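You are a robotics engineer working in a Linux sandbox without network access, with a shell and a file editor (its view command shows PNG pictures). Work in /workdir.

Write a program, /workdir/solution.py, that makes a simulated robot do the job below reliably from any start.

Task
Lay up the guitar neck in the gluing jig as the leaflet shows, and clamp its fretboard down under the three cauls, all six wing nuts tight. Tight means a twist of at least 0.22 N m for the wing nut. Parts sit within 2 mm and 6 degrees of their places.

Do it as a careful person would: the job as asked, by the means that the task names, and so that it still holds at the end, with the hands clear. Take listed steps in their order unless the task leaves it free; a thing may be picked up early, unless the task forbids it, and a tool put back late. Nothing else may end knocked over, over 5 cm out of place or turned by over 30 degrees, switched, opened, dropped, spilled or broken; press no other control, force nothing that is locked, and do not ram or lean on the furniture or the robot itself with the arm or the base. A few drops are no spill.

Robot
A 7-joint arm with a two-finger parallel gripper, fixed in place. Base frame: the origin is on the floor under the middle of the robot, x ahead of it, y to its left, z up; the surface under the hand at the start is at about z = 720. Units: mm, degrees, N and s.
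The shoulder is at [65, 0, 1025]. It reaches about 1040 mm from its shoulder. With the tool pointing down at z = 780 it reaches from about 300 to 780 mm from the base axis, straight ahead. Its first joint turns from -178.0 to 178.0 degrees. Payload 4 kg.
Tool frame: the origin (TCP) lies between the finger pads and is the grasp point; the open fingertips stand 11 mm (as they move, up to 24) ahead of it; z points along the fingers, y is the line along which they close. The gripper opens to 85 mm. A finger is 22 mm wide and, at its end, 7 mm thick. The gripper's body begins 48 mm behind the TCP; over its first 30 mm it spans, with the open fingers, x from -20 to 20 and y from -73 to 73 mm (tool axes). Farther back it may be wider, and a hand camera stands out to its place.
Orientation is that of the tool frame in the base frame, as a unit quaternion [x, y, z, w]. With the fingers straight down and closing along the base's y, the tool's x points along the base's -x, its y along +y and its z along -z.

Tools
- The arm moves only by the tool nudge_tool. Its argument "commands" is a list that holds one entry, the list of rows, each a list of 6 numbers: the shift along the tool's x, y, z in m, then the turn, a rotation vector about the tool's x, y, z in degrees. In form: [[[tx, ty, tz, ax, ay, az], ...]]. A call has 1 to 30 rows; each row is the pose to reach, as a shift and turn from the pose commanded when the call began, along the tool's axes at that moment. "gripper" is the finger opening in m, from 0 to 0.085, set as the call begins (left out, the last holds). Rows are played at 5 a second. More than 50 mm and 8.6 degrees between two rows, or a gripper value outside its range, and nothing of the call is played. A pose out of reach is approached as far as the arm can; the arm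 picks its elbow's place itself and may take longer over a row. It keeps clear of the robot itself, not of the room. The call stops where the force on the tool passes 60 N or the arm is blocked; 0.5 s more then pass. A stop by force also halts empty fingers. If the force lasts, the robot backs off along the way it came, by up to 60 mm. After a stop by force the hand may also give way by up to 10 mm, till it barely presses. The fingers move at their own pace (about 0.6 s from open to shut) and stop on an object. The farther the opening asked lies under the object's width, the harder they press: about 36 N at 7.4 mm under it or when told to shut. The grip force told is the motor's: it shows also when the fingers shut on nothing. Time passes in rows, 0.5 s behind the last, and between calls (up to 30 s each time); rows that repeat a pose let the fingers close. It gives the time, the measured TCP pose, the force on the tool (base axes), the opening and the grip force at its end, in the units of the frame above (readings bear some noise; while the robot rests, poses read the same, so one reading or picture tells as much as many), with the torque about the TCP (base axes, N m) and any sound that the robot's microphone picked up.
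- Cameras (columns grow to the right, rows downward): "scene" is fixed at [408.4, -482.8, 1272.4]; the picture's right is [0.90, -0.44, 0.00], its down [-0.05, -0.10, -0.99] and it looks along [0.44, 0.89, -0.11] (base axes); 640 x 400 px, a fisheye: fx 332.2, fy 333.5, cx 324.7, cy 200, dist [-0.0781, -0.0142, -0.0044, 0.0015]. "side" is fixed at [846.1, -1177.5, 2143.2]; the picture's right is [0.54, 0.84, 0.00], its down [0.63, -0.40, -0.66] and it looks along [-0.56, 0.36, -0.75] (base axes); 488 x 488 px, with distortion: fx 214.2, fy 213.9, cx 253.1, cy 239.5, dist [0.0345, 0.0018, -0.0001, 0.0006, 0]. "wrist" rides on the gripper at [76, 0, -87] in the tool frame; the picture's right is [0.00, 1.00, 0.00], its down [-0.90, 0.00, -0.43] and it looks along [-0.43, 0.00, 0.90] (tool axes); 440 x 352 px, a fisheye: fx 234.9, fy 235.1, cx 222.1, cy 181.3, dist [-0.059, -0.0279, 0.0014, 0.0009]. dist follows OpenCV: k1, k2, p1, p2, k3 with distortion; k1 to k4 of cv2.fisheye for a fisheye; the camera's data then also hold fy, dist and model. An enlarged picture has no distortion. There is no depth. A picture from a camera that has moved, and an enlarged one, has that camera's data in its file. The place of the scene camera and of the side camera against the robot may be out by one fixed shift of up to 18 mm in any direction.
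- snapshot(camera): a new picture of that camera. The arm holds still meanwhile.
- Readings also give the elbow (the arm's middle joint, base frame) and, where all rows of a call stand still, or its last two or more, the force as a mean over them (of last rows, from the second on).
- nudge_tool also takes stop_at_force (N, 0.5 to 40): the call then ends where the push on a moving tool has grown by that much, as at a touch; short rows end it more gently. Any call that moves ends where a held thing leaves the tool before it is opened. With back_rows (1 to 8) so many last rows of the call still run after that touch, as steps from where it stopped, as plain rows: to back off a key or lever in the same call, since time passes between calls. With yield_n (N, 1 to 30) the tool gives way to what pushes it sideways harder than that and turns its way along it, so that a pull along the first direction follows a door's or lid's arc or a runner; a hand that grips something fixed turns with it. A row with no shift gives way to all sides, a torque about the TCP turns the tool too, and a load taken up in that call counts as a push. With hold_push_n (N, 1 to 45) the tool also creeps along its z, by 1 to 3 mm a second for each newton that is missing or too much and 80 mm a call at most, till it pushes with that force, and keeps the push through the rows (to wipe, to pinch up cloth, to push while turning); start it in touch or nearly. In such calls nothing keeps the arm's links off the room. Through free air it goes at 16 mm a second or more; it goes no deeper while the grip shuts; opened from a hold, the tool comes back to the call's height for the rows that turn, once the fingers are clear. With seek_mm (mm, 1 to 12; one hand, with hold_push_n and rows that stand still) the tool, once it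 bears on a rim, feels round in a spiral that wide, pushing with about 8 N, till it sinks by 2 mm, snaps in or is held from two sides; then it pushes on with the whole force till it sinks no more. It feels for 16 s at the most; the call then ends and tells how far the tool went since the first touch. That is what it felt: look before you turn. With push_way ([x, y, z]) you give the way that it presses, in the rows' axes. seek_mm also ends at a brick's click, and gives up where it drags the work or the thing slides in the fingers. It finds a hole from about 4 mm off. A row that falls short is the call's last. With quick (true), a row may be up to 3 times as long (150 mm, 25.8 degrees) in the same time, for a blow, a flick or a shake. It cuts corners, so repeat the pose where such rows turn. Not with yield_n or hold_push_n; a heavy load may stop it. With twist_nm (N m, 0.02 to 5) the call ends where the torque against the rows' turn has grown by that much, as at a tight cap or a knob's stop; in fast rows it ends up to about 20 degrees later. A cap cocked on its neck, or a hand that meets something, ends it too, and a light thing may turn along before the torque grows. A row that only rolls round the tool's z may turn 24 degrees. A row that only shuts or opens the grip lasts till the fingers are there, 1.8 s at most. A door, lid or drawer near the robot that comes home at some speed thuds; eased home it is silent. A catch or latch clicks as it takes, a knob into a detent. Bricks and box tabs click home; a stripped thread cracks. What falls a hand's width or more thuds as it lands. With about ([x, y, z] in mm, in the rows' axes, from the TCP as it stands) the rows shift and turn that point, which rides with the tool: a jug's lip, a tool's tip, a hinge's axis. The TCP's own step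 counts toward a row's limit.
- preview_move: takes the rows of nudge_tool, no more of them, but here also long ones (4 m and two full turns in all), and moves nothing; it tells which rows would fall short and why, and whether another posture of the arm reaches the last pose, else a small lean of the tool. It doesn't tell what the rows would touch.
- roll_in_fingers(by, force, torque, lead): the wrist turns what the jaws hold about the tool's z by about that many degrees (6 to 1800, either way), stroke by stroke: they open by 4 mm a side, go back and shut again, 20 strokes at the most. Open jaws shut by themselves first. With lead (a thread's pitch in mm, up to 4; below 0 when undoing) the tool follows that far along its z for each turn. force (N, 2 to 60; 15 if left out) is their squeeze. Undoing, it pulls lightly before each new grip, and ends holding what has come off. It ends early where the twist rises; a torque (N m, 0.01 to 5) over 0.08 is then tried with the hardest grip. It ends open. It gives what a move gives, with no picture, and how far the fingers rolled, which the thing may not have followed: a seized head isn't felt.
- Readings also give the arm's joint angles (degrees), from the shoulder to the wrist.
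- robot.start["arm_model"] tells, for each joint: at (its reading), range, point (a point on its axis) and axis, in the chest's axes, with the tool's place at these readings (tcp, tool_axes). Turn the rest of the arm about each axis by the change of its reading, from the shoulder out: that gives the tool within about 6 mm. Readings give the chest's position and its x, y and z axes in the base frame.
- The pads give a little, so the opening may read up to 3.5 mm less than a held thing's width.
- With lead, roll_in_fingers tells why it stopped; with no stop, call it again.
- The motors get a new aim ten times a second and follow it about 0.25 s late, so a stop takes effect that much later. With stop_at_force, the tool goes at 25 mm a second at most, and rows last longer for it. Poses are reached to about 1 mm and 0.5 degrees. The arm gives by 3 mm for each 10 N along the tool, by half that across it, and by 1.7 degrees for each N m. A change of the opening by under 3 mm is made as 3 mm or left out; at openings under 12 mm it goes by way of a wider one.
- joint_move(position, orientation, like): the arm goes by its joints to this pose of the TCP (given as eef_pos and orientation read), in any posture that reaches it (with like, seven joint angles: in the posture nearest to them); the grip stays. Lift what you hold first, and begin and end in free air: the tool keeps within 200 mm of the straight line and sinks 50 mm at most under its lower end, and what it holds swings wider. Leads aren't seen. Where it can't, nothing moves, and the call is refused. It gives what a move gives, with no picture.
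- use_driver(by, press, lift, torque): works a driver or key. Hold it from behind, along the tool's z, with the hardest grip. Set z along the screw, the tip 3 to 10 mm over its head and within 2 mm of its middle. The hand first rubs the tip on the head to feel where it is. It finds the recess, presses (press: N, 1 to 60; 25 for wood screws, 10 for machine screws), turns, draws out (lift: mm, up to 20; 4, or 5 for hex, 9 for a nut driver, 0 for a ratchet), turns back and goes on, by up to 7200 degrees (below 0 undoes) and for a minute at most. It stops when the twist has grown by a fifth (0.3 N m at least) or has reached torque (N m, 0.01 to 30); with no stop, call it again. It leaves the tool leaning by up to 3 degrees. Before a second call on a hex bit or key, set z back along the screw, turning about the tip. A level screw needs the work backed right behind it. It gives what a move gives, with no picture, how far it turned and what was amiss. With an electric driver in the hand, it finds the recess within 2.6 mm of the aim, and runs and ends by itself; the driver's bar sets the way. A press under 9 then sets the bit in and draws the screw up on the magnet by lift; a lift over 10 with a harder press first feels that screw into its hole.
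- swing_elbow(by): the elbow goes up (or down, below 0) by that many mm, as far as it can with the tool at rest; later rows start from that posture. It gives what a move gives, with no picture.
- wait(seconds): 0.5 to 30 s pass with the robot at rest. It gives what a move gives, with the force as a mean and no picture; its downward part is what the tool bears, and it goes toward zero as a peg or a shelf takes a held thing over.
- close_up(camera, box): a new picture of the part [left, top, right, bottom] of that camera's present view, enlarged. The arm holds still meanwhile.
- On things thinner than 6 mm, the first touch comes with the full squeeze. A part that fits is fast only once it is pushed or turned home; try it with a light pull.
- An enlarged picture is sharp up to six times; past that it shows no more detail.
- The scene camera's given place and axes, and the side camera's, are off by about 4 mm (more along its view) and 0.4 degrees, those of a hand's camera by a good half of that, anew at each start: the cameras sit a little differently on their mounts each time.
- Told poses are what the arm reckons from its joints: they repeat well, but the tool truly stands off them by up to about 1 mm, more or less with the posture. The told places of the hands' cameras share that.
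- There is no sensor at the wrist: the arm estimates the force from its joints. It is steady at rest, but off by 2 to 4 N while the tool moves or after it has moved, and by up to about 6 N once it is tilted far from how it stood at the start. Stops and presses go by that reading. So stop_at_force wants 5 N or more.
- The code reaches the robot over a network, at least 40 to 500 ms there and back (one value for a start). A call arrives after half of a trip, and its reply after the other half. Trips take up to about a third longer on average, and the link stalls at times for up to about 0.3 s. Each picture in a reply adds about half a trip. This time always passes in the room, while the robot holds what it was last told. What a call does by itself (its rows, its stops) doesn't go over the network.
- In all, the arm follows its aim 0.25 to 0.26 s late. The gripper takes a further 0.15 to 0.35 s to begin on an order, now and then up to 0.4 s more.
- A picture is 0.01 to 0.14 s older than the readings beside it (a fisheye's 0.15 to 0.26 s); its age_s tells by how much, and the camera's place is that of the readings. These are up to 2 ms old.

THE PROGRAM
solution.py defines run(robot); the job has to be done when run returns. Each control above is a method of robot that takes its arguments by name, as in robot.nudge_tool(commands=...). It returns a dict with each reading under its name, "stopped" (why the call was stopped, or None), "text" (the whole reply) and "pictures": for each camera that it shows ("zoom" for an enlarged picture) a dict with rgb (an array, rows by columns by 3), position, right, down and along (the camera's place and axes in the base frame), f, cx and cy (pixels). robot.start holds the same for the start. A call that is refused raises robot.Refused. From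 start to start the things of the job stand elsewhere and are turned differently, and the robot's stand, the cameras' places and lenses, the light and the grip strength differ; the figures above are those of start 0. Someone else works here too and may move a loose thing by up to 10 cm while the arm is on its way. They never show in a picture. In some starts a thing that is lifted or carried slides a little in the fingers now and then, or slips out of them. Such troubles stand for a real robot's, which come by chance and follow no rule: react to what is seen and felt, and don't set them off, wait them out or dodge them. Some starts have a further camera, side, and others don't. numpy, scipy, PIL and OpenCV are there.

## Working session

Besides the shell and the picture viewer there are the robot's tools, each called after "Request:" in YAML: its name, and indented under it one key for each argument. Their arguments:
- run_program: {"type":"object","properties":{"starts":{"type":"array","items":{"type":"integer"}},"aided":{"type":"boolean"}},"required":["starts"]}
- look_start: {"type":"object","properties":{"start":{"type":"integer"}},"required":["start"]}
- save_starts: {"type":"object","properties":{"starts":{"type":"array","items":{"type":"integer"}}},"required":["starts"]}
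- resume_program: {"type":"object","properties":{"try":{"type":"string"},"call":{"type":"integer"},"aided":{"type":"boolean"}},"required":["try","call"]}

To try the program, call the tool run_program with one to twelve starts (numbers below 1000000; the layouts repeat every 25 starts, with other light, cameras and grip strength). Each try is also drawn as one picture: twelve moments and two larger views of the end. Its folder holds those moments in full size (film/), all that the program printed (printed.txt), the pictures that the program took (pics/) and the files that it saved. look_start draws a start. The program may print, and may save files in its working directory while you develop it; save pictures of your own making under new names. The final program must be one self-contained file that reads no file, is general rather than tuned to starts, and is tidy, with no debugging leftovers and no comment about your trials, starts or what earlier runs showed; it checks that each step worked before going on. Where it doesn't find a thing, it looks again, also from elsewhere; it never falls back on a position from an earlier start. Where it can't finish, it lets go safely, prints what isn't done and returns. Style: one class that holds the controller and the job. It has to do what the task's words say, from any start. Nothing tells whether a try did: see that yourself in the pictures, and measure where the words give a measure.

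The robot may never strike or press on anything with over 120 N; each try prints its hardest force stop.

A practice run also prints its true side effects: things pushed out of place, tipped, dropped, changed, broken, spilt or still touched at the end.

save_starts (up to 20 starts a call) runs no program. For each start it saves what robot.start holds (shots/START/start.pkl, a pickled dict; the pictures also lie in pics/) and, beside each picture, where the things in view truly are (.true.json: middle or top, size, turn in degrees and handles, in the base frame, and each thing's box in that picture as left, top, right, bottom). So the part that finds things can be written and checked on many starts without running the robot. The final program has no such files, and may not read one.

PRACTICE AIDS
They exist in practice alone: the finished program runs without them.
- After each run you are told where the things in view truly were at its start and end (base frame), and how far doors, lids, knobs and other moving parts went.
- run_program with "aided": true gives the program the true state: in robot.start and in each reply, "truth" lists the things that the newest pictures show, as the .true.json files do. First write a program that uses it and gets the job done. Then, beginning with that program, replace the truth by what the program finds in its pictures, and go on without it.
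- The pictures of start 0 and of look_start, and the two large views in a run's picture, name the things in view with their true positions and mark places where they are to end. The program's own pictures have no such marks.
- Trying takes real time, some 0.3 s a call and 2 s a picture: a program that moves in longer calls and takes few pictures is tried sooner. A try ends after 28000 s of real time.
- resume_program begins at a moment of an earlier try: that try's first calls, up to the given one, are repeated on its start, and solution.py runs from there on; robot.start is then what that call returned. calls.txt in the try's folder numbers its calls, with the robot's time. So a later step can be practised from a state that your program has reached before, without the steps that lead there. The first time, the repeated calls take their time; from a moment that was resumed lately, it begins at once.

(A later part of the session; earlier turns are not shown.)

View /workdir/runs/002_start1/pics/000_wrist.png

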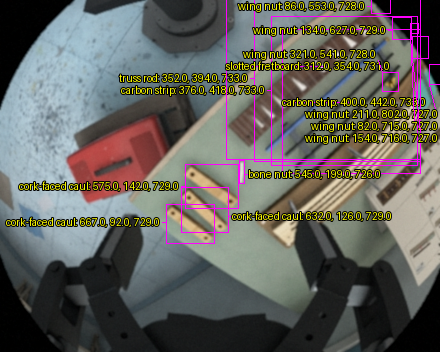

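View /workdir/runs/002_start1/pics/000_scene.png

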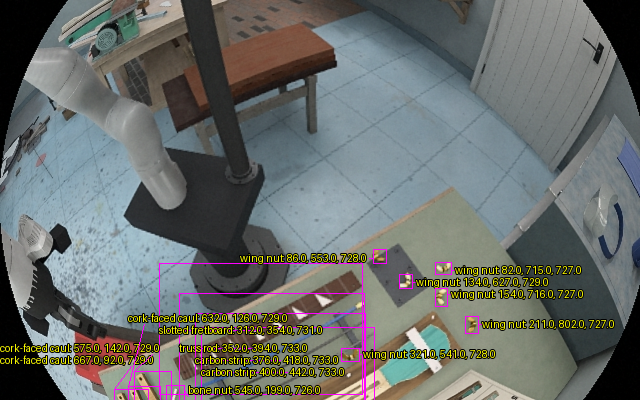

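```bash
cd /workdir; python3 -c "
import pickle,json
for s in range(12):
    d=pickle.load(open(f'shots/{s}/start.pkl','rb'))
    print('START',s,d['eef_pos'],d['orientation'],d['joint angles'],d['chest position'],d['arm_model']['point'][1], list(d['pictures']))
    for c,p in d['pictures'].items(): print('   ',c,p['position'],p['along'],p['f'],p['rgb'].shape,p.get('model'),p.get('dist'))
    t=json.load(open(f'shots/{s}/pics/000_wrist.true.json'))
    for x in t['things']: print('      ',x['name'],x['centre'],x['size'],x['yaw'],x['tilt'],x['foot_top_z'], {k:v for k,v in x.items() if k not in('name','centre','size','yaw','tilt','foot_top_z','box')})
"
```

```text
START 0 [38.9, 458.1, 1001.9] [0.0, 1.0, 0.0, 0.0] [91.3, 22.6, -1.8, 86.4, 0.7, 71.0, 86.8] [0.2, 0.0, 1024.7] [65.4, 0.1, 0.0] ['scene', 'wrist', 'side']
    scene [ 408.4 -482.8 1272.4] [ 0.4366  0.8926 -0.1124] 332.2 (400, 640, 3) fisheye [-0.0781 -0.0142 -0.0044  0.0015]
    wrist [ -37.4  458.8 1088.4] [ 4.295e-01 -2.000e-04 -9.030e-01] 234.9 (352, 440, 3) fisheye [-0.059  -0.0279  0.0014  0.0009]
    side [  846.1 -1177.5  2143.2] [-0.5593  0.3588 -0.7473] 214.2 (488, 488, 3) radial [ 0.0345  0.0018 -0.0001  0.0006  0.    ]
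       truss rod [316.0, 358.0, 733.0] [420.0, 9.0, 9.0] -45.0 0 [728.0, 737.0] {}
       carbon strip [340.0, 382.0, 733.0] [380.0, 5.0, 9.0] -45.0 0 [728.0, 737.0] {}
       carbon strip [364.0, 407.0, 733.0] [380.0, 5.0, 9.0] -45.0 0 [728.0, 737.0] {}
       slotted fretboard [277.0, 319.0, 731.0] [458.0, 56.0, 6.0] -45.0 0 [728.0, 734.0] {}
       bone nut [574.0, 91.0, 726.0] [6.0, 44.0, 12.0] -114.0 0 [720.0, 732.0] {}
       cork-faced caul [554.0, 14.0, 729.0] [22.0, 118.0, 19.0] 42.0 0 [720.0, 739.0] {}
       cork-faced caul [536.0, 155.0, 729.0] [22.0, 118.0, 19.0] -26.0 0 [720.0, 739.0] {}
       cork-faced caul [668.0, 133.0, 729.0] [22.0, 118.0, 19.0] 85.0 0 [720.0, 739.0] {}
       wing nut [216.0, 589.0, 727.0] [38.0, 15.0, 20.0] -43.0 90 [714.0, 740.0] {}
       wing nut [186.0, 574.0, 727.0] [38.0, 15.0, 20.0] -74.0 90 [720.0, 735.0] {}
       wing nut [9.0, 744.0, 727.0] [38.0, 15.0, 20.0] -24.0 90 [720.0, 735.0] {}
       wing nut [48.0, 678.0, 727.0] [38.0, 15.0, 20.0] -17.0 90 [720.0, 735.0] {}
       wing nut [-15.0, 605.0, 727.0] [38.0, 15.0, 20.0] -32.0 90 [720.0, 735.0] {}
       wing nut [137.0, 751.0, 727.0] [38.0, 15.0, 20.0] 84.0 90 [720.0, 735.0] {}
START 1 [441.9, 157.6, 1059.2] [0.003, 1.0, 0.0, 0.001] [-11.8, 20.7, -48.7, 86.1, 15.7, 80.1, 142.1] [-0.0, -0.0, 1024.8] [58.9, -5.3, 0.0] ['scene', 'wrist', 'side']
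    scene [ 390.2  497.7 1425.5] [-0.5062 -0.1211 -0.8539] 332.2 (400, 640, 3) fisheye [-0.0781 -0.0142 -0.0044  0.0015]
    wrist [ 365.3  157.9 1145.4] [ 0.4319 -0.0024 -0.9019] 234.9 (352, 440, 3) fisheye [-0.059  -0.0279  0.0014  0.0009]
    side [-1107.3   854.2  2250.9] [ 0.393  -0.5171 -0.7604] 237.5 (488, 488, 3) radial [ 0.0345  0.0018 -0.0001  0.0006  0.    ]
       truss rod [352.0, 394.0, 733.0] [420.0, 9.0, 9.0] -45.0 0 [728.0, 737.0] {}
       carbon strip [376.0, 418.0, 733.0] [380.0, 5.0, 9.0] -45.0 0 [728.0, 737.0] {}
       carbon strip [400.0, 442.0, 733.0] [380.0, 5.0, 9.0] -45.0 0 [728.0, 737.0] {}
       slotted fretboard [312.0, 354.0, 731.0] [458.0, 56.0, 6.0] -45.0 0 [728.0, 734.0] {}
       bone nut [545.0, 199.0, 726.0] [6.0, 44.0, 12.0] 89.0 0 [720.0, 732.0] {}
       cork-faced caul [667.0, 92.0, 729.0] [22.0, 118.0, 19.0] -44.0 0 [720.0, 739.0] {}
       cork-faced caul [575.0, 142.0, 729.0] [22.0, 118.0, 19.0] 141.0 0 [720.0, 739.0] {}
       cork-faced caul [632.0, 126.0, 729.0] [22.0, 118.0, 19.0] -49.0 0 [720.0, 739.0] {}
       wing nut [86.0, 553.0, 728.0] [38.0, 15.0, 20.0] -146.0 90 [715.0, 742.0] {}
       wing nut [321.0, 541.0, 728.0] [38.0, 15.0, 20.0] -57.0 86 [714.0, 742.0] {}
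       wing nut [211.0, 802.0, 727.0] [38.0, 15.0, 20.0] 9.0 90 [720.0, 735.0] {}
       wing nut [82.0, 715.0, 727.0] [38.0, 15.0, 20.0] -61.0 90 [720.0, 735.0] {}
       wing nut [134.0, 627.0, 729.0] [38.0, 15.0, 20.0] -20.0 90 [721.0, 737.0] {}
       wing nut [154.0, 716.0, 727.0] [38.0, 15.0, 20.0] 176.0 90 [720.0, 735.0] {}
START 2 [344.1, 305.3, 1072.6] [0.0, 1.0, 0.001, -0.001] [44.5, 14.8, -3.1, 84.4, 0.7, 80.9, 132.4] [-0.1, 0.1, 1024.9] [63.8, -3.8, 0.0] ['scene', 'wrist', 'side']
    scene [  57.9  647.3 1417.2] [ 0.4131 -0.1414 -0.8996] 332.2 (400, 640, 3) fisheye [-0.0781 -0.0142 -0.0044  0.0015]
    wrist [ 267.7  304.9 1159.5] [ 0.4284  0.001  -0.9036] 234.9 (352, 440, 3) fisheye [-0.059  -0.0279  0.0014  0.0009]
    side [  899.2 -1345.6  1878. ] [-0.6338  0.4514 -0.6281] 210.9 (488, 488, 3) radial [ 0.0345  0.0018 -0.0001  0.0006  0.    ]
       truss rod [281.0, 394.0, 733.0] [420.0, 9.0, 9.0] -45.0 0 [728.0, 737.0] {}
       carbon strip [305.0, 418.0, 733.0] [380.0, 5.0, 9.0] -45.0 0 [728.0, 737.0] {}
       carbon strip [329.0, 442.0, 733.0] [380.0, 5.0, 9.0] -45.0 0 [728.0, 737.0] {}
       slotted fretboard [241.0, 354.0, 731.0] [458.0, 56.0, 6.0] -45.0 0 [728.0, 734.0] {}
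       bone nut [542.0, 137.0, 726.0] [6.0, 44.0, 12.0] 142.0 0 [720.0, 732.0] {}
       cork-faced caul [466.0, 209.0, 729.0] [22.0, 118.0, 19.0] 128.0 0 [720.0, 739.0] {}
       cork-faced caul [494.0, 166.0, 729.0] [22.0, 118.0, 19.0] -50.0 0 [720.0, 739.0] {}
       cork-faced caul [735.0, 274.0, 729.0] [22.0, 118.0, 19.0] -99.0 0 [720.0, 739.0] {}
       wing nut [-79.0, 738.0, 727.0] [38.0, 15.0, 20.0] 168.0 90 [720.0, 735.0] {}
       wing nut [155.0, 609.0, 727.0] [38.0, 15.0, 20.0] 28.0 90 [720.0, 735.0] {}
       wing nut [129.0, 668.0, 727.0] [38.0, 15.0, 20.0] 2.0 90 [720.0, 735.0] {}
       wing nut [98.0, 588.0, 727.0] [38.0, 15.0, 20.0] 153.0 90 [720.0, 735.0] {}
       wing nut [-14.0, 702.0, 727.0] [38.0, 15.0, 20.0] -148.0 90 [720.0, 735.0] {}
       wing nut [89.0, 763.0, 727.0] [38.0, 15.0, 20.0] -99.0 90 [720.0, 735.0] {}
START 3 [230.6, 397.9, 1059.5] [0.0, 1.0, 0.0, 0.0] [65.5, 17.1, -1.5, 83.5, 0.4, 79.3, 112.9] [-0.2, -0.1, 1024.8] [64.9, -2.2, 0.0] ['scene', 'wrist', 'side']
    scene [ 407.6  498.3 1417.6] [ 0.3944 -0.0889 -0.9146] 332.2 (400, 640, 3) fisheye [-0.0781 -0.0142 -0.0044  0.0015]
    wrist [ 154.2  397.6 1145.9] [ 4.300e-01  1.000e-04 -9.028e-01] 234.9 (352, 440, 3) fisheye [-0.059  -0.0279  0.0014  0.0009]
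    side [ -649.2 -1427.9  2086.5] [-0.0495  0.7551 -0.6538] 228.2 (488, 488, 3) radial [ 0.0345  0.0018 -0.0001  0.0006  0.    ]
       truss rod [477.0, 180.0, 733.0] [420.0, 9.0, 9.0] -90.0 0 [728.0, 737.0] {}
       carbon strip [511.0, 180.0, 733.0] [380.0, 5.0, 9.0] -90.0 0 [728.0, 737.0] {}
       carbon strip [545.0, 180.0, 733.0] [380.0, 5.0, 9.0] -90.0 0 [728.0, 737.0] {}
       slotted fretboard [421.0, 180.0, 731.0] [458.0, 56.0, 6.0] -90.0 0 [728.0, 734.0] {}
       bone nut [579.0, -186.0, 726.0] [6.0, 44.0, 12.0] 22.0 0 [720.0, 732.0] {}
       cork-faced caul [473.0, -111.0, 729.0] [22.0, 118.0, 19.0] -73.0 0 [720.0, 739.0] {}
       cork-faced caul [385.0, -151.0, 729.0] [22.0, 118.0, 19.0] 1.0 0 [720.0, 739.0] {}
       cork-faced caul [487.0, -247.0, 729.0] [22.0, 118.0, 19.0] 59.0 0 [720.0, 739.0] {}
       wing nut [559.0, 503.0, 727.0] [38.0, 15.0, 20.0] 33.0 90 [720.0, 735.0] {}
       wing nut [402.0, 505.0, 729.0] [38.0, 15.0, 20.0] -138.0 90 [721.0, 737.0] {}
       wing nut [625.0, 594.0, 727.0] [38.0, 15.0, 20.0] 105.0 90 [720.0, 735.0] {}
       wing nut [418.0, 439.0, 726.0] [38.0, 15.0, 20.0] -33.0 118 [715.0, 737.0] {}
       wing nut [537.0, 423.0, 727.0] [38.0, 15.0, 20.0] 47.0 90 [720.0, 735.0] {}
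       wing nut [553.0, 627.0, 727.0] [38.0, 15.0, 20.0] -63.0 90 [720.0, 735.0] {}
START 4 [257.6, 380.8, 1086.7] [0.0, 1.0, 0.0, -0.001] [64.9, 16.0, 3.4, 79.9, -1.0, 84.1, 118.5] [-0.1, 0.1, 1024.8] [64.9, -2.3, 0.0] ['scene', 'wrist', 'side']
    scene [ 398.8  489.  1258.8] [-0.0605 -0.571  -0.8188] 332.2 (400, 640, 3) fisheye [-0.0781 -0.0142 -0.0044  0.0015]
    wrist [ 182.3  380.2 1173.5] [ 0.429  -0.0018 -0.9033] 234.9 (352, 440, 3) fisheye [-0.059  -0.0279  0.0014  0.0009]
    side [-686.5 1615.4 2212.7] [ 0.0169 -0.7155 -0.6984] 242.7 (488, 488, 3) radial [ 0.0345  0.0018 -0.0001  0.0006  0.    ]
       truss rod [427.0, 80.0, 733.0] [420.0, 9.0, 9.0] -90.0 0 [728.0, 737.0] {}
       carbon strip [461.0, 80.0, 733.0] [380.0, 5.0, 9.0] -90.0 0 [728.0, 737.0] {}
       carbon strip [495.0, 80.0, 733.0] [380.0, 5.0, 9.0] -90.0 0 [728.0, 737.0] {}
       slotted fretboard [371.0, 80.0, 731.0] [458.0, 56.0, 6.0] -90.0 0 [728.0, 734.0] {}
       bone nut [304.0, -70.0, 726.0] [6.0, 44.0, 12.0] -174.0 0 [720.0, 732.0] {}
       cork-faced caul [444.0, -190.0, 729.0] [22.0, 118.0, 19.0] -100.0 0 [720.0, 739.0] {}
       cork-faced caul [672.0, -303.0, 729.0] [22.0, 118.0, 19.0] 113.0 0 [720.0, 739.0] {}
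       cork-faced caul [477.0, -332.0, 729.0] [22.0, 118.0, 19.0] 143.0 0 [720.0, 739.0] {}
       wing nut [357.0, 472.0, 727.0] [38.0, 15.0, 20.0] -168.0 90 [720.0, 735.0] {}
       wing nut [570.0, 468.0, 727.0] [38.0, 15.0, 20.0] -109.0 90 [720.0, 735.0] {}
       wing nut [313.0, 280.0, 727.0] [38.0, 15.0, 20.0] -79.0 90 [720.0, 735.0] {}
       wing nut [494.0, 415.0, 727.0] [38.0, 15.0, 20.0] -99.0 90 [720.0, 735.0] {}
       wing nut [388.0, 526.0, 727.0] [38.0, 15.0, 20.0] 156.0 90 [720.0, 735.0] {}
       wing nut [462.0, 526.0, 727.0] [38.0, 15.0, 20.0] -104.0 90 [720.0, 735.0] {}
START 5 [393.8, 248.5, 1099.9] [0.001, 1.0, 0.0, 0.0] [30.6, 14.5, -8.0, 79.9, 2.0, 85.8, 141.4] [0.0, 0.1, 1024.6] [62.7, -4.6, 0.0] ['scene', 'wrist', 'side']
    scene [ 392.6  497.5 1416.9] [-0.386  -0.1299 -0.9133] 332.2 (400, 640, 3) fisheye [-0.0781 -0.0142 -0.0044  0.0015]
    wrist [ 318.6  249.7 1186.5] [ 0.4301 -0.0027 -0.9028] 234.9 (352, 440, 3) fisheye [-0.059  -0.0279  0.0014  0.0009]
    side [  580.4 -1825.9  2141.8] [-0.5005  0.5531 -0.666 ] 224.4 (488, 488, 3) radial [ 0.0345  0.0018 -0.0001  0.0006  0.    ]
       truss rod [493.0, 252.0, 733.0] [420.0, 9.0, 9.0] -45.0 0 [728.0, 737.0] {}
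       carbon strip [517.0, 276.0, 733.0] [380.0, 5.0, 9.0] -45.0 0 [728.0, 737.0] {}
       carbon strip [541.0, 300.0, 733.0] [380.0, 5.0, 9.0] -45.0 0 [728.0, 737.0] {}
       slotted fretboard [453.0, 213.0, 731.0] [458.0, 56.0, 6.0] -45.0 0 [728.0, 734.0] {}
       bone nut [757.0, -25.0, 726.0] [6.0, 44.0, 12.0] -78.0 0 [720.0, 732.0] {}
       cork-faced caul [694.0, 46.0, 729.0] [22.0, 118.0, 19.0] -45.0 0 [720.0, 739.0] {}
       cork-faced caul [710.0, 6.0, 729.0] [22.0, 118.0, 19.0] -45.0 0 [720.0, 739.0] {}
       cork-faced caul [659.0, -69.0, 729.0] [22.0, 118.0, 19.0] 43.0 0 [720.0, 739.0] {}
       wing nut [270.0, 524.0, 731.0] [38.0, 15.0, 20.0] 122.0 90 [724.0, 739.0] {}
       wing nut [319.0, 638.0, 727.0] [38.0, 15.0, 20.0] 96.0 90 [720.0, 735.0] {}
       wing nut [116.0, 503.0, 727.0] [38.0, 15.0, 20.0] 45.0 90 [720.0, 735.0] {}
       wing nut [245.0, 579.0, 727.0] [38.0, 15.0, 20.0] 117.0 90 [720.0, 735.0] {}
       wing nut [366.0, 458.0, 727.0] [38.0, 15.0, 20.0] -169.0 90 [720.0, 735.0] {}
       wing nut [314.0, 556.0, 727.0] [38.0, 15.0, 20.0] 69.0 90 [720.0, 735.0] {}
START 6 [378.9, 291.4, 1008.7] [0.0, 1.0, 0.0, 0.0] [36.3, 19.2, -8.2, 90.5, 2.9, 70.6, 135.0] [0.1, 0.1, 1024.9] [63.2, -4.3, 0.0] ['scene', 'wrist', 'side']
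    scene [ 386.  -637.7 1277.1] [-0.7287  0.6354 -0.2555] 332.2 (400, 640, 3) fisheye [-0.0781 -0.0142 -0.0044  0.0015]
    wrist [ 302.9  292.2 1095.3] [ 4.317e-01 -5.000e-04 -9.020e-01] 234.9 (352, 440, 3) fisheye [-0.059  -0.0279  0.0014  0.0009]
    side [  836.4 -1392.4  2041.2] [-0.5869  0.4316 -0.685 ] 221.5 (488, 488, 3) radial [ 0.0345  0.0018 -0.0001  0.0006  0.    ]
       truss rod [316.0, 359.0, 733.0] [420.0, 9.0, 9.0] -45.0 0 [728.0, 737.0] {}
       carbon strip [340.0, 383.0, 733.0] [380.0, 5.0, 9.0] -45.0 0 [728.0, 737.0] {}
       carbon strip [364.0, 407.0, 733.0] [380.0, 5.0, 9.0] -45.0 0 [728.0, 737.0] {}
       slotted fretboard [276.0, 319.0, 731.0] [458.0, 56.0, 6.0] -45.0 0 [728.0, 734.0] {}
       bone nut [594.0, -15.0, 726.0] [6.0, 44.0, 12.0] -17.0 0 [720.0, 732.0] {}
       cork-faced caul [505.0, 61.0, 729.0] [22.0, 118.0, 19.0] -179.0 0 [720.0, 739.0] {}
       cork-faced caul [587.0, 150.0, 729.0] [22.0, 118.0, 19.0] -46.0 0 [720.0, 739.0] {}
       cork-faced caul [711.0, 146.0, 729.0] [22.0, 118.0, 19.0] -96.0 0 [720.0, 739.0] {}
       wing nut [130.0, 568.0, 729.0] [38.0, 15.0, 20.0] -92.0 90 [721.0, 737.0] {}
       wing nut [147.0, 774.0, 727.0] [38.0, 15.0, 20.0] 109.0 90 [720.0, 735.0] {}
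       wing nut [-5.0, 615.0, 727.0] [38.0, 15.0, 20.0] 122.0 90 [720.0, 735.0] {}
       wing nut [89.0, 600.0, 728.0] [38.0, 15.0, 20.0] 21.0 118 [716.0, 739.0] {}
       wing nut [46.0, 709.0, 727.0] [38.0, 15.0, 20.0] 27.0 90 [720.0, 735.0] {}
       leaflet [608.0, 599.0, 853.0] [420.0, 193.0, 265.0] -50.0 0 [720.0, 985.0] {}
START 7 [219.8, 403.6, 1070.8] [0.0, 1.0, 0.0, 0.0] [67.5, 17.1, -0.9, 81.4, 0.2, 81.5, 111.6] [-0.0, 0.1, 1024.6] [65.0, -2.1, 0.0] ['scene', 'wrist', 'side']
    scene [ 235.9  499.9 1263.7] [ 0.8256 -0.004  -0.5642] 332.2 (400, 640, 3) fisheye [-0.0781 -0.0142 -0.0044  0.0015]
    wrist [ 143.9  403.3 1157.6] [ 4.274e-01 -9.000e-04 -9.040e-01] 234.9 (352, 440, 3) fisheye [-0.059  -0.0279  0.0014  0.0009]
    side [ 1025.7 -1255.5  2180. ] [-0.548   0.3242 -0.7711] 213.2 (488, 488, 3) radial [ 0.0345  0.0018 -0.0001  0.0006  0.    ]
       truss rod [493.0, 182.0, 733.0] [420.0, 9.0, 9.0] -45.0 0 [728.0, 737.0] {}
       carbon strip [517.0, 206.0, 733.0] [380.0, 5.0, 9.0] -45.0 0 [728.0, 737.0] {}
       carbon strip [485.0, 30.0, 725.0] [380.0, 5.0, 9.0] -42.0 0 [720.0, 729.0] {}
       slotted fretboard [453.0, 142.0, 731.0] [458.0, 56.0, 6.0] -45.0 0 [728.0, 734.0] {}
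       bone nut [868.0, -34.0, 726.0] [6.0, 44.0, 12.0] 4.0 0 [720.0, 732.0] {}
       cork-faced caul [747.0, 30.0, 729.0] [22.0, 118.0, 19.0] -143.0 0 [720.0, 739.0] {}
       cork-faced caul [710.0, -66.0, 729.0] [22.0, 118.0, 19.0] -46.0 0 [720.0, 739.0] {}
       cork-faced caul [784.0, -97.0, 729.0] [22.0, 118.0, 19.0] -45.0 0 [720.0, 739.0] {}
       wing nut [204.0, 318.0, 727.0] [38.0, 15.0, 20.0] -106.0 90 [720.0, 735.0] {}
       wing nut [163.0, 539.0, 727.0] [38.0, 15.0, 20.0] 37.0 90 [720.0, 735.0] {}
       wing nut [345.0, 414.0, 727.0] [38.0, 15.0, 20.0] 55.0 90 [714.0, 740.0] {}
       wing nut [116.0, 508.0, 727.0] [38.0, 15.0, 20.0] 36.0 90 [720.0, 735.0] {}
       wing nut [379.0, 609.0, 727.0] [38.0, 15.0, 20.0] -107.0 90 [720.0, 735.0] {}
       wing nut [88.0, 434.0, 727.0] [38.0, 15.0, 20.0] -28.0 90 [720.0, 735.0] {}
START 8 [442.5, 126.3, 1030.0] [-0.001, 1.0, 0.0, 0.0] [-24.1, 25.0, -61.8, 91.8, 22.4, 76.8, 139.4] [0.1, -0.0, 1024.9] [57.8, -4.9, 0.0] ['scene', 'wrist', 'side']
    scene [ 392.5 -641.8 1418.7] [-0.3862  0.4225 -0.82  ] 332.2 (400, 640, 3) fisheye [-0.0781 -0.0142 -0.0044  0.0015]
    wrist [ 366.5  125.2 1116.3] [ 0.4313  0.0015 -0.9022] 234.9 (352, 440, 3) fisheye [-0.059  -0.0279  0.0014  0.0009]
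    side [-1001.8  2017.9  2281.7] [ 0.1119 -0.8082 -0.5782] 292.0 (488, 488, 3) radial [ 0.0345  0.0018 -0.0001  0.0006  0.    ]
       truss rod [477.0, 130.0, 733.0] [420.0, 9.0, 9.0] -90.0 0 [728.0, 737.0] {}
       carbon strip [511.0, 130.0, 733.0] [380.0, 5.0, 9.0] -90.0 0 [728.0, 737.0] {}
       carbon strip [545.0, 130.0, 733.0] [380.0, 5.0, 9.0] -90.0 0 [728.0, 737.0] {}
       slotted fretboard [421.0, 130.0, 731.0] [458.0, 56.0, 6.0] -90.0 0 [728.0, 734.0] {}
       bone nut [572.0, 78.0, 726.0] [6.0, 44.0, 12.0] 167.0 0 [720.0, 732.0] {}
       cork-faced caul [500.0, -170.0, 729.0] [22.0, 118.0, 19.0] 77.0 0 [720.0, 739.0] {}
       cork-faced caul [426.0, -280.0, 729.0] [22.0, 118.0, 19.0] -169.0 0 [720.0, 739.0] {}
       cork-faced caul [568.0, -270.0, 729.0] [22.0, 118.0, 19.0] 78.0 0 [720.0, 739.0] {}
       wing nut [527.0, 357.0, 727.0] [38.0, 15.0, 20.0] 47.0 90 [720.0, 735.0] {}
       wing nut [398.0, 443.0, 727.0] [38.0, 15.0, 20.0] 93.0 90 [720.0, 735.0] {}
       wing nut [574.0, 593.0, 727.0] [38.0, 15.0, 20.0] -78.0 90 [720.0, 735.0] {}
       wing nut [516.0, 562.0, 727.0] [38.0, 15.0, 20.0] -17.0 90 [720.0, 735.0] {}
       wing nut [353.0, 374.0, 727.0] [38.0, 15.0, 20.0] 93.0 90 [720.0, 735.0] {}
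       wing nut [590.0, 496.0, 727.0] [38.0, 15.0, 20.0] -132.0 90 [720.0, 735.0] {}
START 9 [337.2, 273.2, 1005.5] [0.001, 1.0, 0.001, 0.0] [42.6, 13.5, -2.2, 98.7, 0.5, 67.7, 135.0] [-0.1, -0.2, 1024.8] [63.6, -4.0, 0.0] ['scene', 'wrist', 'side']
    scene [ 404.   493.1 1256.9] [ 0.2114 -0.3547 -0.9108] 332.2 (400, 640, 3) fisheye [-0.0781 -0.0142 -0.0044  0.0015]
    wrist [ 261.   272.9 1092.3] [ 0.4308  0.002  -0.9025] 234.9 (352, 440, 3) fisheye [-0.059  -0.0279  0.0014  0.0009]
    side [ -129.6 -1174.6  2216.4] [-0.1699  0.5969 -0.7841] 218.6 (488, 488, 3) radial [ 0.0345  0.0018 -0.0001  0.0006  0.    ]
       truss rod [477.0, 180.0, 733.0] [420.0, 9.0, 9.0] -90.0 0 [728.0, 737.0] {}
       carbon strip [511.0, 180.0, 733.0] [380.0, 5.0, 9.0] -90.0 0 [728.0, 737.0] {}
       carbon strip [545.0, 180.0, 733.0] [380.0, 5.0, 9.0] -90.0 0 [728.0, 737.0] {}
       slotted fretboard [421.0, 180.0, 731.0] [458.0, 56.0, 6.0] -90.0 0 [728.0, 734.0] {}
       bone nut [399.0, -147.0, 726.0] [6.0, 44.0, 12.0] -165.0 0 [720.0, 732.0] {}
       cork-faced caul [496.0, -93.0, 729.0] [22.0, 118.0, 19.0] -104.0 0 [720.0, 739.0] {}
       cork-faced caul [488.0, -190.0, 729.0] [22.0, 118.0, 19.0] -111.0 0 [720.0, 739.0] {}
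       cork-faced caul [519.0, -272.0, 729.0] [22.0, 118.0, 19.0] 106.0 0 [720.0, 739.0] {}
       wing nut [470.0, 643.0, 727.0] [38.0, 15.0, 20.0] -164.0 90 [720.0, 735.0] {}
       wing nut [559.0, 483.0, 727.0] [38.0, 15.0, 20.0] 159.0 90 [720.0, 735.0] {}
       wing nut [423.0, 487.0, 728.0] [38.0, 15.0, 20.0] 75.0 118 [716.0, 739.0] {}
       wing nut [348.0, 420.0, 727.0] [38.0, 15.0, 20.0] -67.0 90 [720.0, 735.0] {}
       wing nut [386.0, 601.0, 727.0] [38.0, 15.0, 20.0] -130.0 90 [720.0, 735.0] {}
       wing nut [621.0, 593.0, 727.0] [38.0, 15.0, 20.0] 127.0 90 [720.0, 735.0] {}
START 10 [309.1, 297.9, 1095.2] [0.0, 1.0, 0.0, 0.0] [49.3, 10.4, -0.8, 85.8, 0.1, 83.8, 129.9] [-0.1, 0.1, 1024.8] [64.1, -3.5, 0.0] ['scene', 'wrist', 'side']
    scene [ 386.5 -641.8 1423.5] [-0.7016  0.4273 -0.5702] 332.2 (400, 640, 3) fisheye [-0.0781 -0.0142 -0.0044  0.0015]
    wrist [ 232.6  298.1 1181.9] [ 4.297e-01  4.000e-04 -9.030e-01] 234.9 (352, 440, 3) fisheye [-0.059  -0.0279  0.0014  0.0009]
    side [  666.6 -1494.6  2067.2] [-0.5771  0.5066 -0.6406] 226.3 (488, 488, 3) radial [ 0.0345  0.0018 -0.0001  0.0006  0.    ]
       truss rod [316.0, 429.0, 733.0] [420.0, 9.0, 9.0] -45.0 0 [728.0, 737.0] {}
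       carbon strip [340.0, 453.0, 733.0] [380.0, 5.0, 9.0] -45.0 0 [728.0, 737.0] {}
       carbon strip [364.0, 477.0, 733.0] [380.0, 5.0, 9.0] -45.0 0 [728.0, 737.0] {}
       slotted fretboard [277.0, 390.0, 731.0] [458.0, 56.0, 6.0] -45.0 0 [728.0, 734.0] {}
       bone nut [614.0, 227.0, 726.0] [6.0, 44.0, 12.0] 18.0 0 [720.0, 732.0] {}
       cork-faced caul [494.0, 230.0, 729.0] [22.0, 118.0, 19.0] -43.0 0 [720.0, 739.0] {}
       cork-faced caul [529.0, 161.0, 729.0] [22.0, 118.0, 19.0] -41.0 0 [720.0, 739.0] {}
       cork-faced caul [621.0, 110.0, 729.0] [22.0, 118.0, 19.0] 4.0 0 [720.0, 739.0] {}
       wing nut [101.0, 789.0, 727.0] [38.0, 15.0, 20.0] 51.0 90 [720.0, 735.0] {}
       wing nut [28.0, 798.0, 727.0] [38.0, 15.0, 20.0] -35.0 90 [720.0, 735.0] {}
       wing nut [39.0, 563.0, 727.0] [38.0, 15.0, 20.0] -8.0 90 [720.0, 735.0] {}
       wing nut [109.0, 656.0, 728.0] [38.0, 15.0, 20.0] -86.0 118 [716.0, 739.0] {}
       wing nut [157.0, 710.0, 727.0] [38.0, 15.0, 20.0] 13.0 90 [720.0, 735.0] {}
       wing nut [-12.0, 679.0, 727.0] [38.0, 15.0, 20.0] -97.0 90 [720.0, 735.0] {}
START 11 [436.0, 144.8, 1098.4] [0.0, 1.0, 0.0, 0.0] [-22.6, 23.9, -66.7, 81.3, 21.9, 88.9, 137.4] [0.1, -0.1, 1024.7] [57.9, -5.0, 0.0] ['scene', 'wrist', 'side']
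    scene [ 232.8  489.1 1432.5] [ 0.6631 -0.5653 -0.4907] 332.2 (400, 640, 3) fisheye [-0.0781 -0.0142 -0.0044  0.0015]
    wrist [ 359.9  145.5 1185. ] [ 4.294e-01  7.000e-04 -9.031e-01] 234.9 (352, 440, 3) fisheye [-0.059  -0.0279  0.0014  0.0009]
    side [ -408.9 -2027.1  1721.2] [-0.126   0.902  -0.4128] 266.5 (488, 488, 3) radial [ 0.0345  0.0018 -0.0001  0.0006  0.    ]
       truss rod [477.0, 130.0, 733.0] [420.0, 9.0, 9.0] -90.0 0 [728.0, 737.0] {}
       carbon strip [362.0, 398.0, 725.0] [380.0, 5.0, 9.0] -89.0 0 [720.0, 729.0] {}
       carbon strip [545.0, 130.0, 733.0] [380.0, 5.0, 9.0] -90.0 0 [728.0, 737.0] {}
       slotted fretboard [421.0, 130.0, 731.0] [458.0, 56.0, 6.0] -90.0 0 [728.0, 734.0] {}
       bone nut [458.0, -300.0, 726.0] [6.0, 44.0, 12.0] -176.0 0 [720.0, 732.0] {}
       cork-faced caul [471.0, -169.0, 729.0] [22.0, 118.0, 19.0] -116.0 0 [720.0, 739.0] {}
       cork-faced caul [404.0, -290.0, 729.0] [22.0, 118.0, 19.0] -169.0 0 [720.0, 739.0] {}
       cork-faced caul [558.0, -299.0, 729.0] [22.0, 118.0, 19.0] 81.0 0 [720.0, 739.0] {}
       wing nut [562.0, 619.0, 727.0] [38.0, 15.0, 20.0] -67.0 90 [720.0, 735.0] {}
       wing nut [487.0, 461.0, 729.0] [38.0, 15.0, 20.0] 110.0 90 [721.0, 737.0] {}
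       wing nut [541.0, 362.0, 727.0] [38.0, 15.0, 20.0] -86.0 90 [720.0, 735.0] {}
       wing nut [702.0, 533.0, 727.0] [38.0, 15.0, 20.0] -52.0 90 [720.0, 735.0] {}
       wing nut [408.0, 561.0, 727.0] [38.0, 15.0, 20.0] -50.0 90 [720.0, 735.0] {}
       wing nut [425.0, 398.0, 727.0] [38.0, 15.0, 20.0] 151.0 90 [714.0, 740.0] {}
```

```bash
mkdir -p /workdir/dev; cd /workdir; cat > dev/base.py <<'EOF'
import numpy as np, cv2, json, pickle, time
from scipy.spatial.transform import Rotation as Rot

def rz(a): return Rot.from_euler('z', a, degrees=True).as_matrix()
def ry(a): return Rot.from_euler('y', a, degrees=True).as_matrix()
def rx(a): return Rot.from_euler('x', a, degrees=True).as_matrix()
DOWN = np.diag([-1., 1., -1.])
class Arm:
    def __init__(s, robot):
        s.r = robot; s.take(robot.start); s.cp, s.cR = s.p.copy(), s.R.copy()
    def take(s, o):
        s.o = o; s.p = np.array(o['eef_pos'], float); s.R = Rot.from_quat(o['orientation']).as_matrix(); return o
    def go(s, p, R=None, step=45, turn=8, hold=0, **kw):
        p = np.array(p, float); R = s.cR if R is None else R
        while True:
            d = s.cR.T @ (p - s.cp); w = Rot.from_matrix(s.cR.T @ R).as_rotvec(degrees=True)
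            n = max(1, int(np.ceil(max(np.linalg.norm(d)/step, np.linalg.norm(w)/turn))))
            m = min(n, 30 - hold)
            rows = [list(d*k/n/1000) + list(w*k/n) for k in range(1, m+1)]
            if m == n: rows += [rows[-1]]*hold
            o = s.take(s.r.nudge_tool(commands=[rows], **kw))
            if o['stopped']:
                print('STOP', o['text']); s.cp, s.cR = s.p.copy(), s.R.copy(); return o
            s.cp = s.cp + s.cR @ (d*m/n); s.cR = s.cR @ Rot.from_rotvec(w*m/n, degrees=True).as_matrix()
            if m == n: return o
    def cam_pose(s, target, dist, yaw, tilt=0):
        """tool pose so that the camera looks at target; tilt 0 = camera straight down"""
        R = rz(yaw) @ DOWN @ ry(25.5 - tilt)
        along = R @ np.array([-0.43, 0, 0.903])
        c = np.array(target) - dist*along
        return c - R @ np.array([76, 0, -87.]), R
EOF
cat dev/base.py > solution.py; cat >> solution.py <<'EOF'
def run(robot):
    a = Arm(robot)
    print(robot.start.get('truth'))
    c = np.array([316, 358, 720.]); u = np.array([1, -1, 0])/2**.5; v = np.array([1, 1, 0])/2**.5
    o = a.go(c + [0,0,330] + v*20, rz(45) @ DOWN); print(o['text']); print(o.keys(), o['pictures'].keys())
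    o = robot.snapshot(camera='wrist'); print(o['text'])
    o = a.go(c + [0,0,330] + v*100, rz(45) @ DOWN @ ry(-25)); print(o['text'])
    o = robot.snapshot(camera='wrist')
    for b in ([60,100,380,352],[110,120,230,216],[210,120,330,216],[110,190,230,286],[210,190,330,286]):
        o = robot.close_up(camera='wrist', box=b); print(o['text']); print({k:(v if k!='rgb' else v.shape) for k,v in o['pictures']['zoom'].items()})
    for t in (-300,-150,0,150,300):
        p,R = a.cam_pose(c + u*t + v*100, 330, 45)
        o = a.go(p,R); print(o['text'])
        robot.snapshot(camera='wrist')
        robot.close_up(camera='wrist', box=[120,100,320,260])
EOF
```

```text
(no output)
```

Request:
run_program:
  starts: [0]
  aided: true

```text
start 0: the program ran to its end; ended at 16 s after 24 calls; force stops 0; side effects: none; picture: runs/003_start0/film.png
truly, at the start (base frame, mm): truss rod middle [316.0, 358.0, 733.0], turned -45.0 degrees; carbon strip middle [340.0, 382.0, 733.0], turned -45.0 degrees; carbon strip middle [364.0, 407.0, 733.0], turned -45.0 degrees; slotted fretboard middle [277.0, 319.0, 731.0], turned -45.0 degrees; bone nut middle [574.0, 91.0, 726.0], turned -114.0 degrees; cork-faced caul middle [554.0, 14.0, 729.0], turned 42.0 degrees; cork-faced caul middle [536.0, 155.0, 729.0], turned -26.0 degrees; cork-faced caul middle [668.0, 133.0, 729.0], turned 85.0 degrees; wing nut middle [216.0, 589.0, 727.0], turned -43.0 degrees; wing nut middle [186.0, 574.0, 727.0], turned -74.0 degrees; wing nut middle [9.0, 744.0, 727.0], turned -24.0 degrees; wing nut middle [48.0, 678.0, 727.0], turned -17.0 degrees; wing nut middle [-15.0, 605.0, 727.0], turned -32.0 degrees; wing nut middle [137.0, 751.0, 727.0], turned 84.0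 degrees
truly, at the end (base frame, mm): truss rod middle [316.0, 358.0, 733.0], turned -45.0 degrees; carbon strip middle [340.0, 382.0, 733.0], turned -45.0 degrees; carbon strip middle [364.0, 407.0, 733.0], turned -45.0 degrees; slotted fretboard middle [277.0, 319.0, 731.0], turned -45.0 degrees; bone nut middle [574.0, 91.0, 726.0], turned -114.0 degrees; cork-faced caul middle [554.0, 14.0, 729.0], turned 42.0 degrees; cork-faced caul middle [536.0, 155.0, 729.0], turned -26.0 degrees; cork-faced caul middle [668.0, 133.0, 729.0], turned 85.0 degrees; wing nut middle [216.0, 589.0, 727.0], turned -43.0 degrees; wing nut middle [186.0, 574.0, 727.0], turned -74.0 degrees; wing nut middle [48.0, 678.0, 727.0], turned -17.0 degrees; wing nut middle [-15.0, 605.0, 727.0], turned -32.0 degrees; wing nut middle [137.0, 751.0, 727.0], turned 84.0 degrees; leaflet middle [576.0, 630.0, 853.0], turned -41.0 degrees
637 ]), 'f': 717.2, 'cx': 40.0, 'cy': 12.7, 'age_s': 0.198, 'rgb': (440, 440, 3)}
clock: 7.2
eef_pos: [243.3, 603.8, 966.5]
orientation: [-0.379, 0.919, -0.043, -0.103]
wrist_force: [0.4, -0.8, 0.1]
ft_torque: [0.26, 0.09, -0.04]
finger_gap: 85.2
grip_force: 0.2
joint angles: [68.9, 69.0, -35.7, 6.2, 27.9, 117.1, 149.7]
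elbow: [207.0, 363.0, 1179.0]
out of reach, approached as far as the arm can: row 7 (row 7: joint 6 at its end (1 is at the shoulder); short by 40.0 mm and 6.0 degrees)
joints allow a turn about the tool's z of: [320.0, -20.0]
chest position: [0.2, 0.0, 1024.7]
chest axes: [[1.0, 0.0, 0.0], [0.0, 1.0, 0.0], [0.0, 0.0, 1.0]]
clock: 9.1
eef_pos: [349.4, 497.6, 966.7]
orientation: [-0.379, 0.919, -0.041, -0.103]
wrist_force: [-1.4, -0.1, 0.1]
ft_torque: [0.22, -0.16, 0.03]
finger_gap: 85.2
grip_force: 0.0
joint angles: [47.0, 55.2, -36.8, 41.6, 23.7, 100.8, 153.9]
elbow: [298.9, 246.9, 1268.1]
joints allow a turn about the tool's z of: [360.0, -20.0]
chest position: [0.2, 0.0, 1024.7]
chest axes: [[1.0, 0.0, 0.0], [0.0, 1.0, 0.0], [0.0, 0.0, 1.0]]
clock: 10.8
eef_pos: [456.0, 392.1, 966.6]
orientation: [-0.379, 0.919, -0.041, -0.103]
wrist_force: [-1.8, 0.9, -0.6]
ft_torque: [-0.07, -0.36, 0.0]
finger_gap: 85.2
grip_force: 0.0
joint angles: [31.8, 52.4, -37.0, 47.8, 25.4, 98.8, 166.4]
elbow: [345.1, 169.0, 1284.1]
joints allow a turn about the tool's z of: [360.0, -10.0]
chest position: [0.2, 0.0, 1024.7]
chest axes: [[1.0, 0.0, 0.0], [0.0, 1.0, 0.0], [0.0, 0.0, 1.0]]
clock: 13.3
eef_pos: [561.3, 287.1, 966.0]
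orientation: [-0.38, 0.918, -0.042, -0.102]
wrist_force: [-1.0, -0.8, -0.1]
ft_torque: [0.23, -0.21, -0.06]
finger_gap: 85.2
grip_force: 0.0
joint angles: [16.4, 60.1, -57.2, 40.3, 45.9, 107.1, 175.3]
elbow: [410.0, 93.9, 1238.9]
joints allow a turn about the tool's z of: [360.0, 0.0]
chest position: [0.2, 0.0, 1024.7]
chest axes: [[1.0, 0.0, 0.0], [0.0, 1.0, 0.0], [0.0, 0.0, 1.0]]
clock: 15.8
eef_pos: [593.2, 253.1, 965.7]
orientation: [-0.38, 0.918, -0.041, -0.103]
wrist_force: [0.4, 0.9, -1.4]
ft_torque: [-0.03, 0.1, 0.01]
finger_gap: 85.2
grip_force: 0.1
joint angles: [12.3, 69.1, -86.2, 35.1, 73.6, 117.6, 175.8]
elbow: [444.0, 72.0, 1181.0]
out of reach, approached as far as the arm can: row 2 (row 2: joint 6, 7 at its end (1 is at the shoulder); short by 29.0 mm and 0.0 degrees)
joints allow a turn about the tool's z of: [360.0, 0.0]
chest position: [0.2, 0.0, 1024.7]
chest axes: [[1.0, 0.0, 0.0], [0.0, 1.0, 0.0], [0.0, 0.0, 1.0]]
```

```bash
cd /workdir; ls runs/003_start0 runs/003_start0/pics; head -c 5000 runs/003_start0/printed.txt | tail -c 2800; cat runs/003_start0/calls.txt
```

```text
runs/003_start0:
calls.txt
film
film.png
pics
printed.txt
solution.py

runs/003_start0/pics:
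000_scene.json
000_scene.png
000_side.json
000_side.png
000_wrist.json
000_wrist.png
002_wrist.json
002_wrist.png
004_wrist.json
004_wrist.png
005_zoom.json
005_zoom.png
006_zoom.json
006_zoom.png
007_zoom.json
007_zoom.png
008_zoom.json
008_zoom.png
009_zoom.json
009_zoom.png
012_wrist.json
012_wrist.png
013_zoom.json
013_zoom.png
015_wrist.json
015_wrist.png
016_zoom.json
016_zoom.png
018_wrist.json
018_wrist.png
019_zoom.json
019_zoom.png
022_wrist.json
022_wrist.png
023_zoom.json
023_zoom.png
025_wrist.json
025_wrist.png
026_zoom.json
026_zoom.png
1.7, 154.8]
elbow: [233.1, 74.9, 1400.8]
joints allow a turn about the tool's z of: [360.0, -50.0]
chest position: [0.2, 0.0, 1024.7]
chest axes: [[1.0, 0.0, 0.0], [0.0, 1.0, 0.0], [0.0, 0.0, 1.0]]
dict_keys(['stopped', 'text', 'clock', 'eef_pos', 'orientation', 'wrist_force', 'ft_torque', 'finger_gap', 'grip_force', 'joint angles', 'elbow', "joints allow a turn about the tool's z of", 'chest position', 'chest axes', 'truth', 'pictures']) dict_keys([])
taken
clock: 3.6
eef_pos: [386.7, 428.6, 1050.5]
orientation: [-0.375, 0.902, 0.082, 0.199]
wrist_force: [-2.4, -0.3, 2.3]
ft_torque: [0.03, -0.21, -0.28]
finger_gap: 85.2
grip_force: 0.0
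joint angles: [23.6, 20.8, -43.6, 91.8, 27.8, 51.2, 149.4]
elbow: [195.9, 52.0, 1420.0]
joints allow a turn about the tool's z of: [360.0, -50.0]
chest position: [0.2, 0.0, 1024.7]
chest axes: [[1.0, 0.0, 0.0], [0.0, 1.0, 0.0], [0.0, 0.0, 1.0]]
0.53 times; it has an f, cx and cy of its own
{'position': array([ 311.9,  354.2, 1097.2]), 'right': array([-0.7088,  0.7054,  0.    ]), 'down': array([0.4495, 0.4517, 0.7708]), 'along': array([ 0.5436,  0.5463, -0.6372]), 'f': 124.9, 'cx': 267.6, 'cy': 172.1, 'age_s': 0.195, 'rgb': (440, 440, 3)}
3.23 times; it has an f, cx and cy of its own
{'position': array([ 311.9,  354.2, 1097.2]), 'right': array([-7.088e-01,  7.054e-01,  1.000e-04]), 'down': array([0.4494, 0.4515, 0.7709]), 'along': array([ 0.5436,  0.5465, -0.637 ]), 'f': 759.4, 'cx': 413.4, 'cy': 270.2, 'age_s': 0.212, 'rgb': (440, 440, 3)}
3.27 times; it has an f, cx and cy of its own
{'position': array([ 311.8,  354.2, 1097.1]), 'right': array([-7.089e-01,  7.053e-01,  1.000e-04]), 'down': array([0.4493, 0.4515, 0.7709]), 'along': array([ 0.5436,  0.5466, -0.637 ]), 'f': 768.3, 'cx': 40.6, 'cy': 270.4, 'age_s': 0.217, 'rgb': (440, 440, 3)}
3.01 times; it has an f, cx and cy of its own
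{'position': array([ 311.8,  354.2, 1097.1]), 'right': array([-7.090e-01,  7.052e-01,  1.000e-04]), 'down': array([0.4493, 0.4515, 0.7709]), 'along': array([ 0.5436,  0.5466, -0.6369]), 'f': 708.1, 'cx': 413.9, 'cy': 13.6, 'age_s': 0.214, 'rgb': (440, 440, 3)}
3.05 times; it has an f, cx and cy of its own
{'position': array([ 311.8,  354.2, 1097.1]), 'right': array([-7.090e-01,  7.052e-01,  2.000e-04]), 'down': array([0.4493, 0.4515, 0.7709]), 'along': array([ 0.5435,  0.5467, -0.637 ]), 'f': 717.2, 'cx': 40.0, 'cy': 12.7, 'age_s': 0.198, 'rgb': (440, 440, 3)}
clock: 7.2
eef_pos: [243.3, 603.8, 966.5]
orientation: [-0.379, 0.919, -0.043, -0.103]
wrist_force: [0.4, -0.8, 0.1]
ft_torque: [0.26, 0.09, -0.04]
finger_gap: 85.2
grip_force: 0.2
joint angles: [68.9, 69.0, -35.7, 6.2, 27.9, 117.1, 149.7]
elbow: [207.0, 363.0, 1179.0]
out of reach, approached as far as the arm can: row 7 (row 7: joint 6 at its end (1 is at the shoulder); short by1 2.0 s nudge_tool
2 2.1 s snapshot
3 3.6 s nudge_tool
4 3.7 s snapshot
5 3.8 s close_up
6 4.0 s close_up
7 4.1 s close_up
8 4.3 s close_up
9 4.4 s close_up
10 7.2 s nudge_tool
11 7.2 s snapshot
12 7.4 s close_up
13 9.1 s nudge_tool
14 9.2 s snapshot
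15 9.3 s close_up
16 10.8 s nudge_tool
17 10.9 s snapshot
18 11.0 s close_up
19 13.3 s nudge_tool
20 13.4 s snapshot
21 13.5 s close_up
22 15.8 s nudge_tool
23 15.9 s snapshot
24 16.0 s close_up
```

View /workdir/runs/003_start0/film.png

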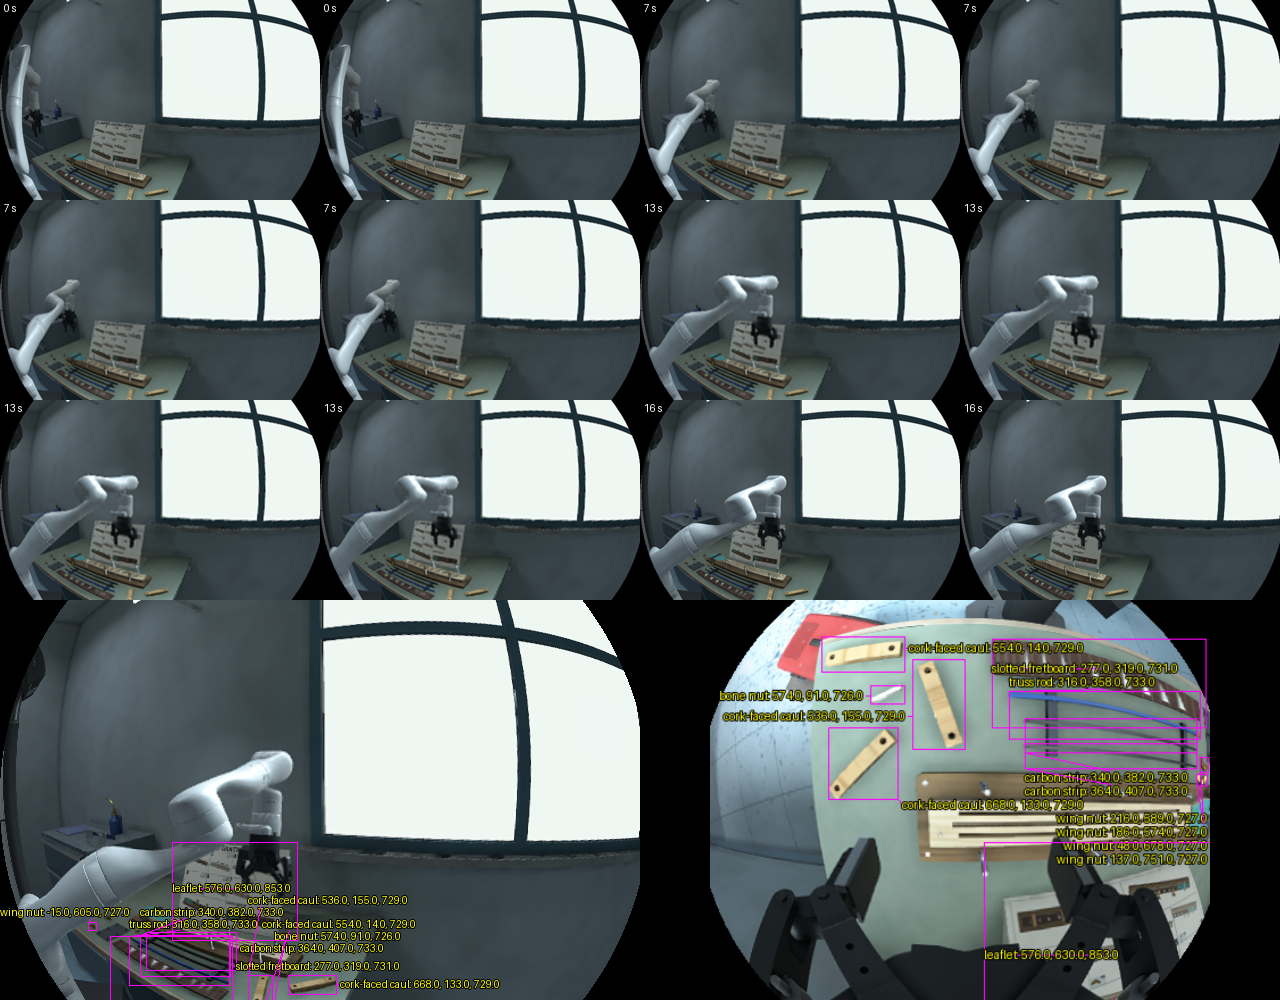

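```bash
cd /workdir; cat > dev/mont.py <<'EOF'
import sys, cv2, numpy as np
out=sys.argv[1]; cols=int(sys.argv[2]); sc=float(sys.argv[3]); fs=sys.argv[4:]
rot = False
ims=[]
for f in fs:
    r=f.endswith('@')
    im=cv2.imread(f.rstrip('@'))
    if r: im=im[::-1,::-1].copy()
    im=cv2.resize(im,None,fx=sc,fy=sc,interpolation=cv2.INTER_CUBIC if sc>1 else cv2.INTER_AREA)
    cv2.putText(im,f.split('/')[-1][:24],(3,12),cv2.FONT_HERSHEY_SIMPLEX,.4,(0,255,255),1)
    ims.append(im)
h=max(i.shape[0] for i in ims); w=max(i.shape[1] for i in ims)
rows=-(-len(ims)//cols)
M=np.zeros((rows*h,cols*w,3),np.uint8)
for k,i in enumerate(ims): M[k//cols*h:k//cols*h+i.shape[0],k%cols*w:k%cols*w+i.shape[1]]=i
cv2.imwrite(out,M)
EOF
P=runs/003_start0/pics; python3 dev/mont.py pics/m.png 3 1 $P/002_wrist.png@ $P/004_wrist.png@ $P/005_zoom.png@ $P/009_zoom.png@ $P/008_zoom.png@ $P/007_zoom.png@ $P/006_zoom.png@
python3 dev/mont.py pics/m2.png 3 1 $P/012_wrist.png $P/015_wrist.png $P/018_wrist.png $P/013_zoom.png $P/016_zoom.png $P/019_zoom.png $P/022_wrist.png $P/023_zoom.png $P/026_zoom.png
```

```text
(no output)
```

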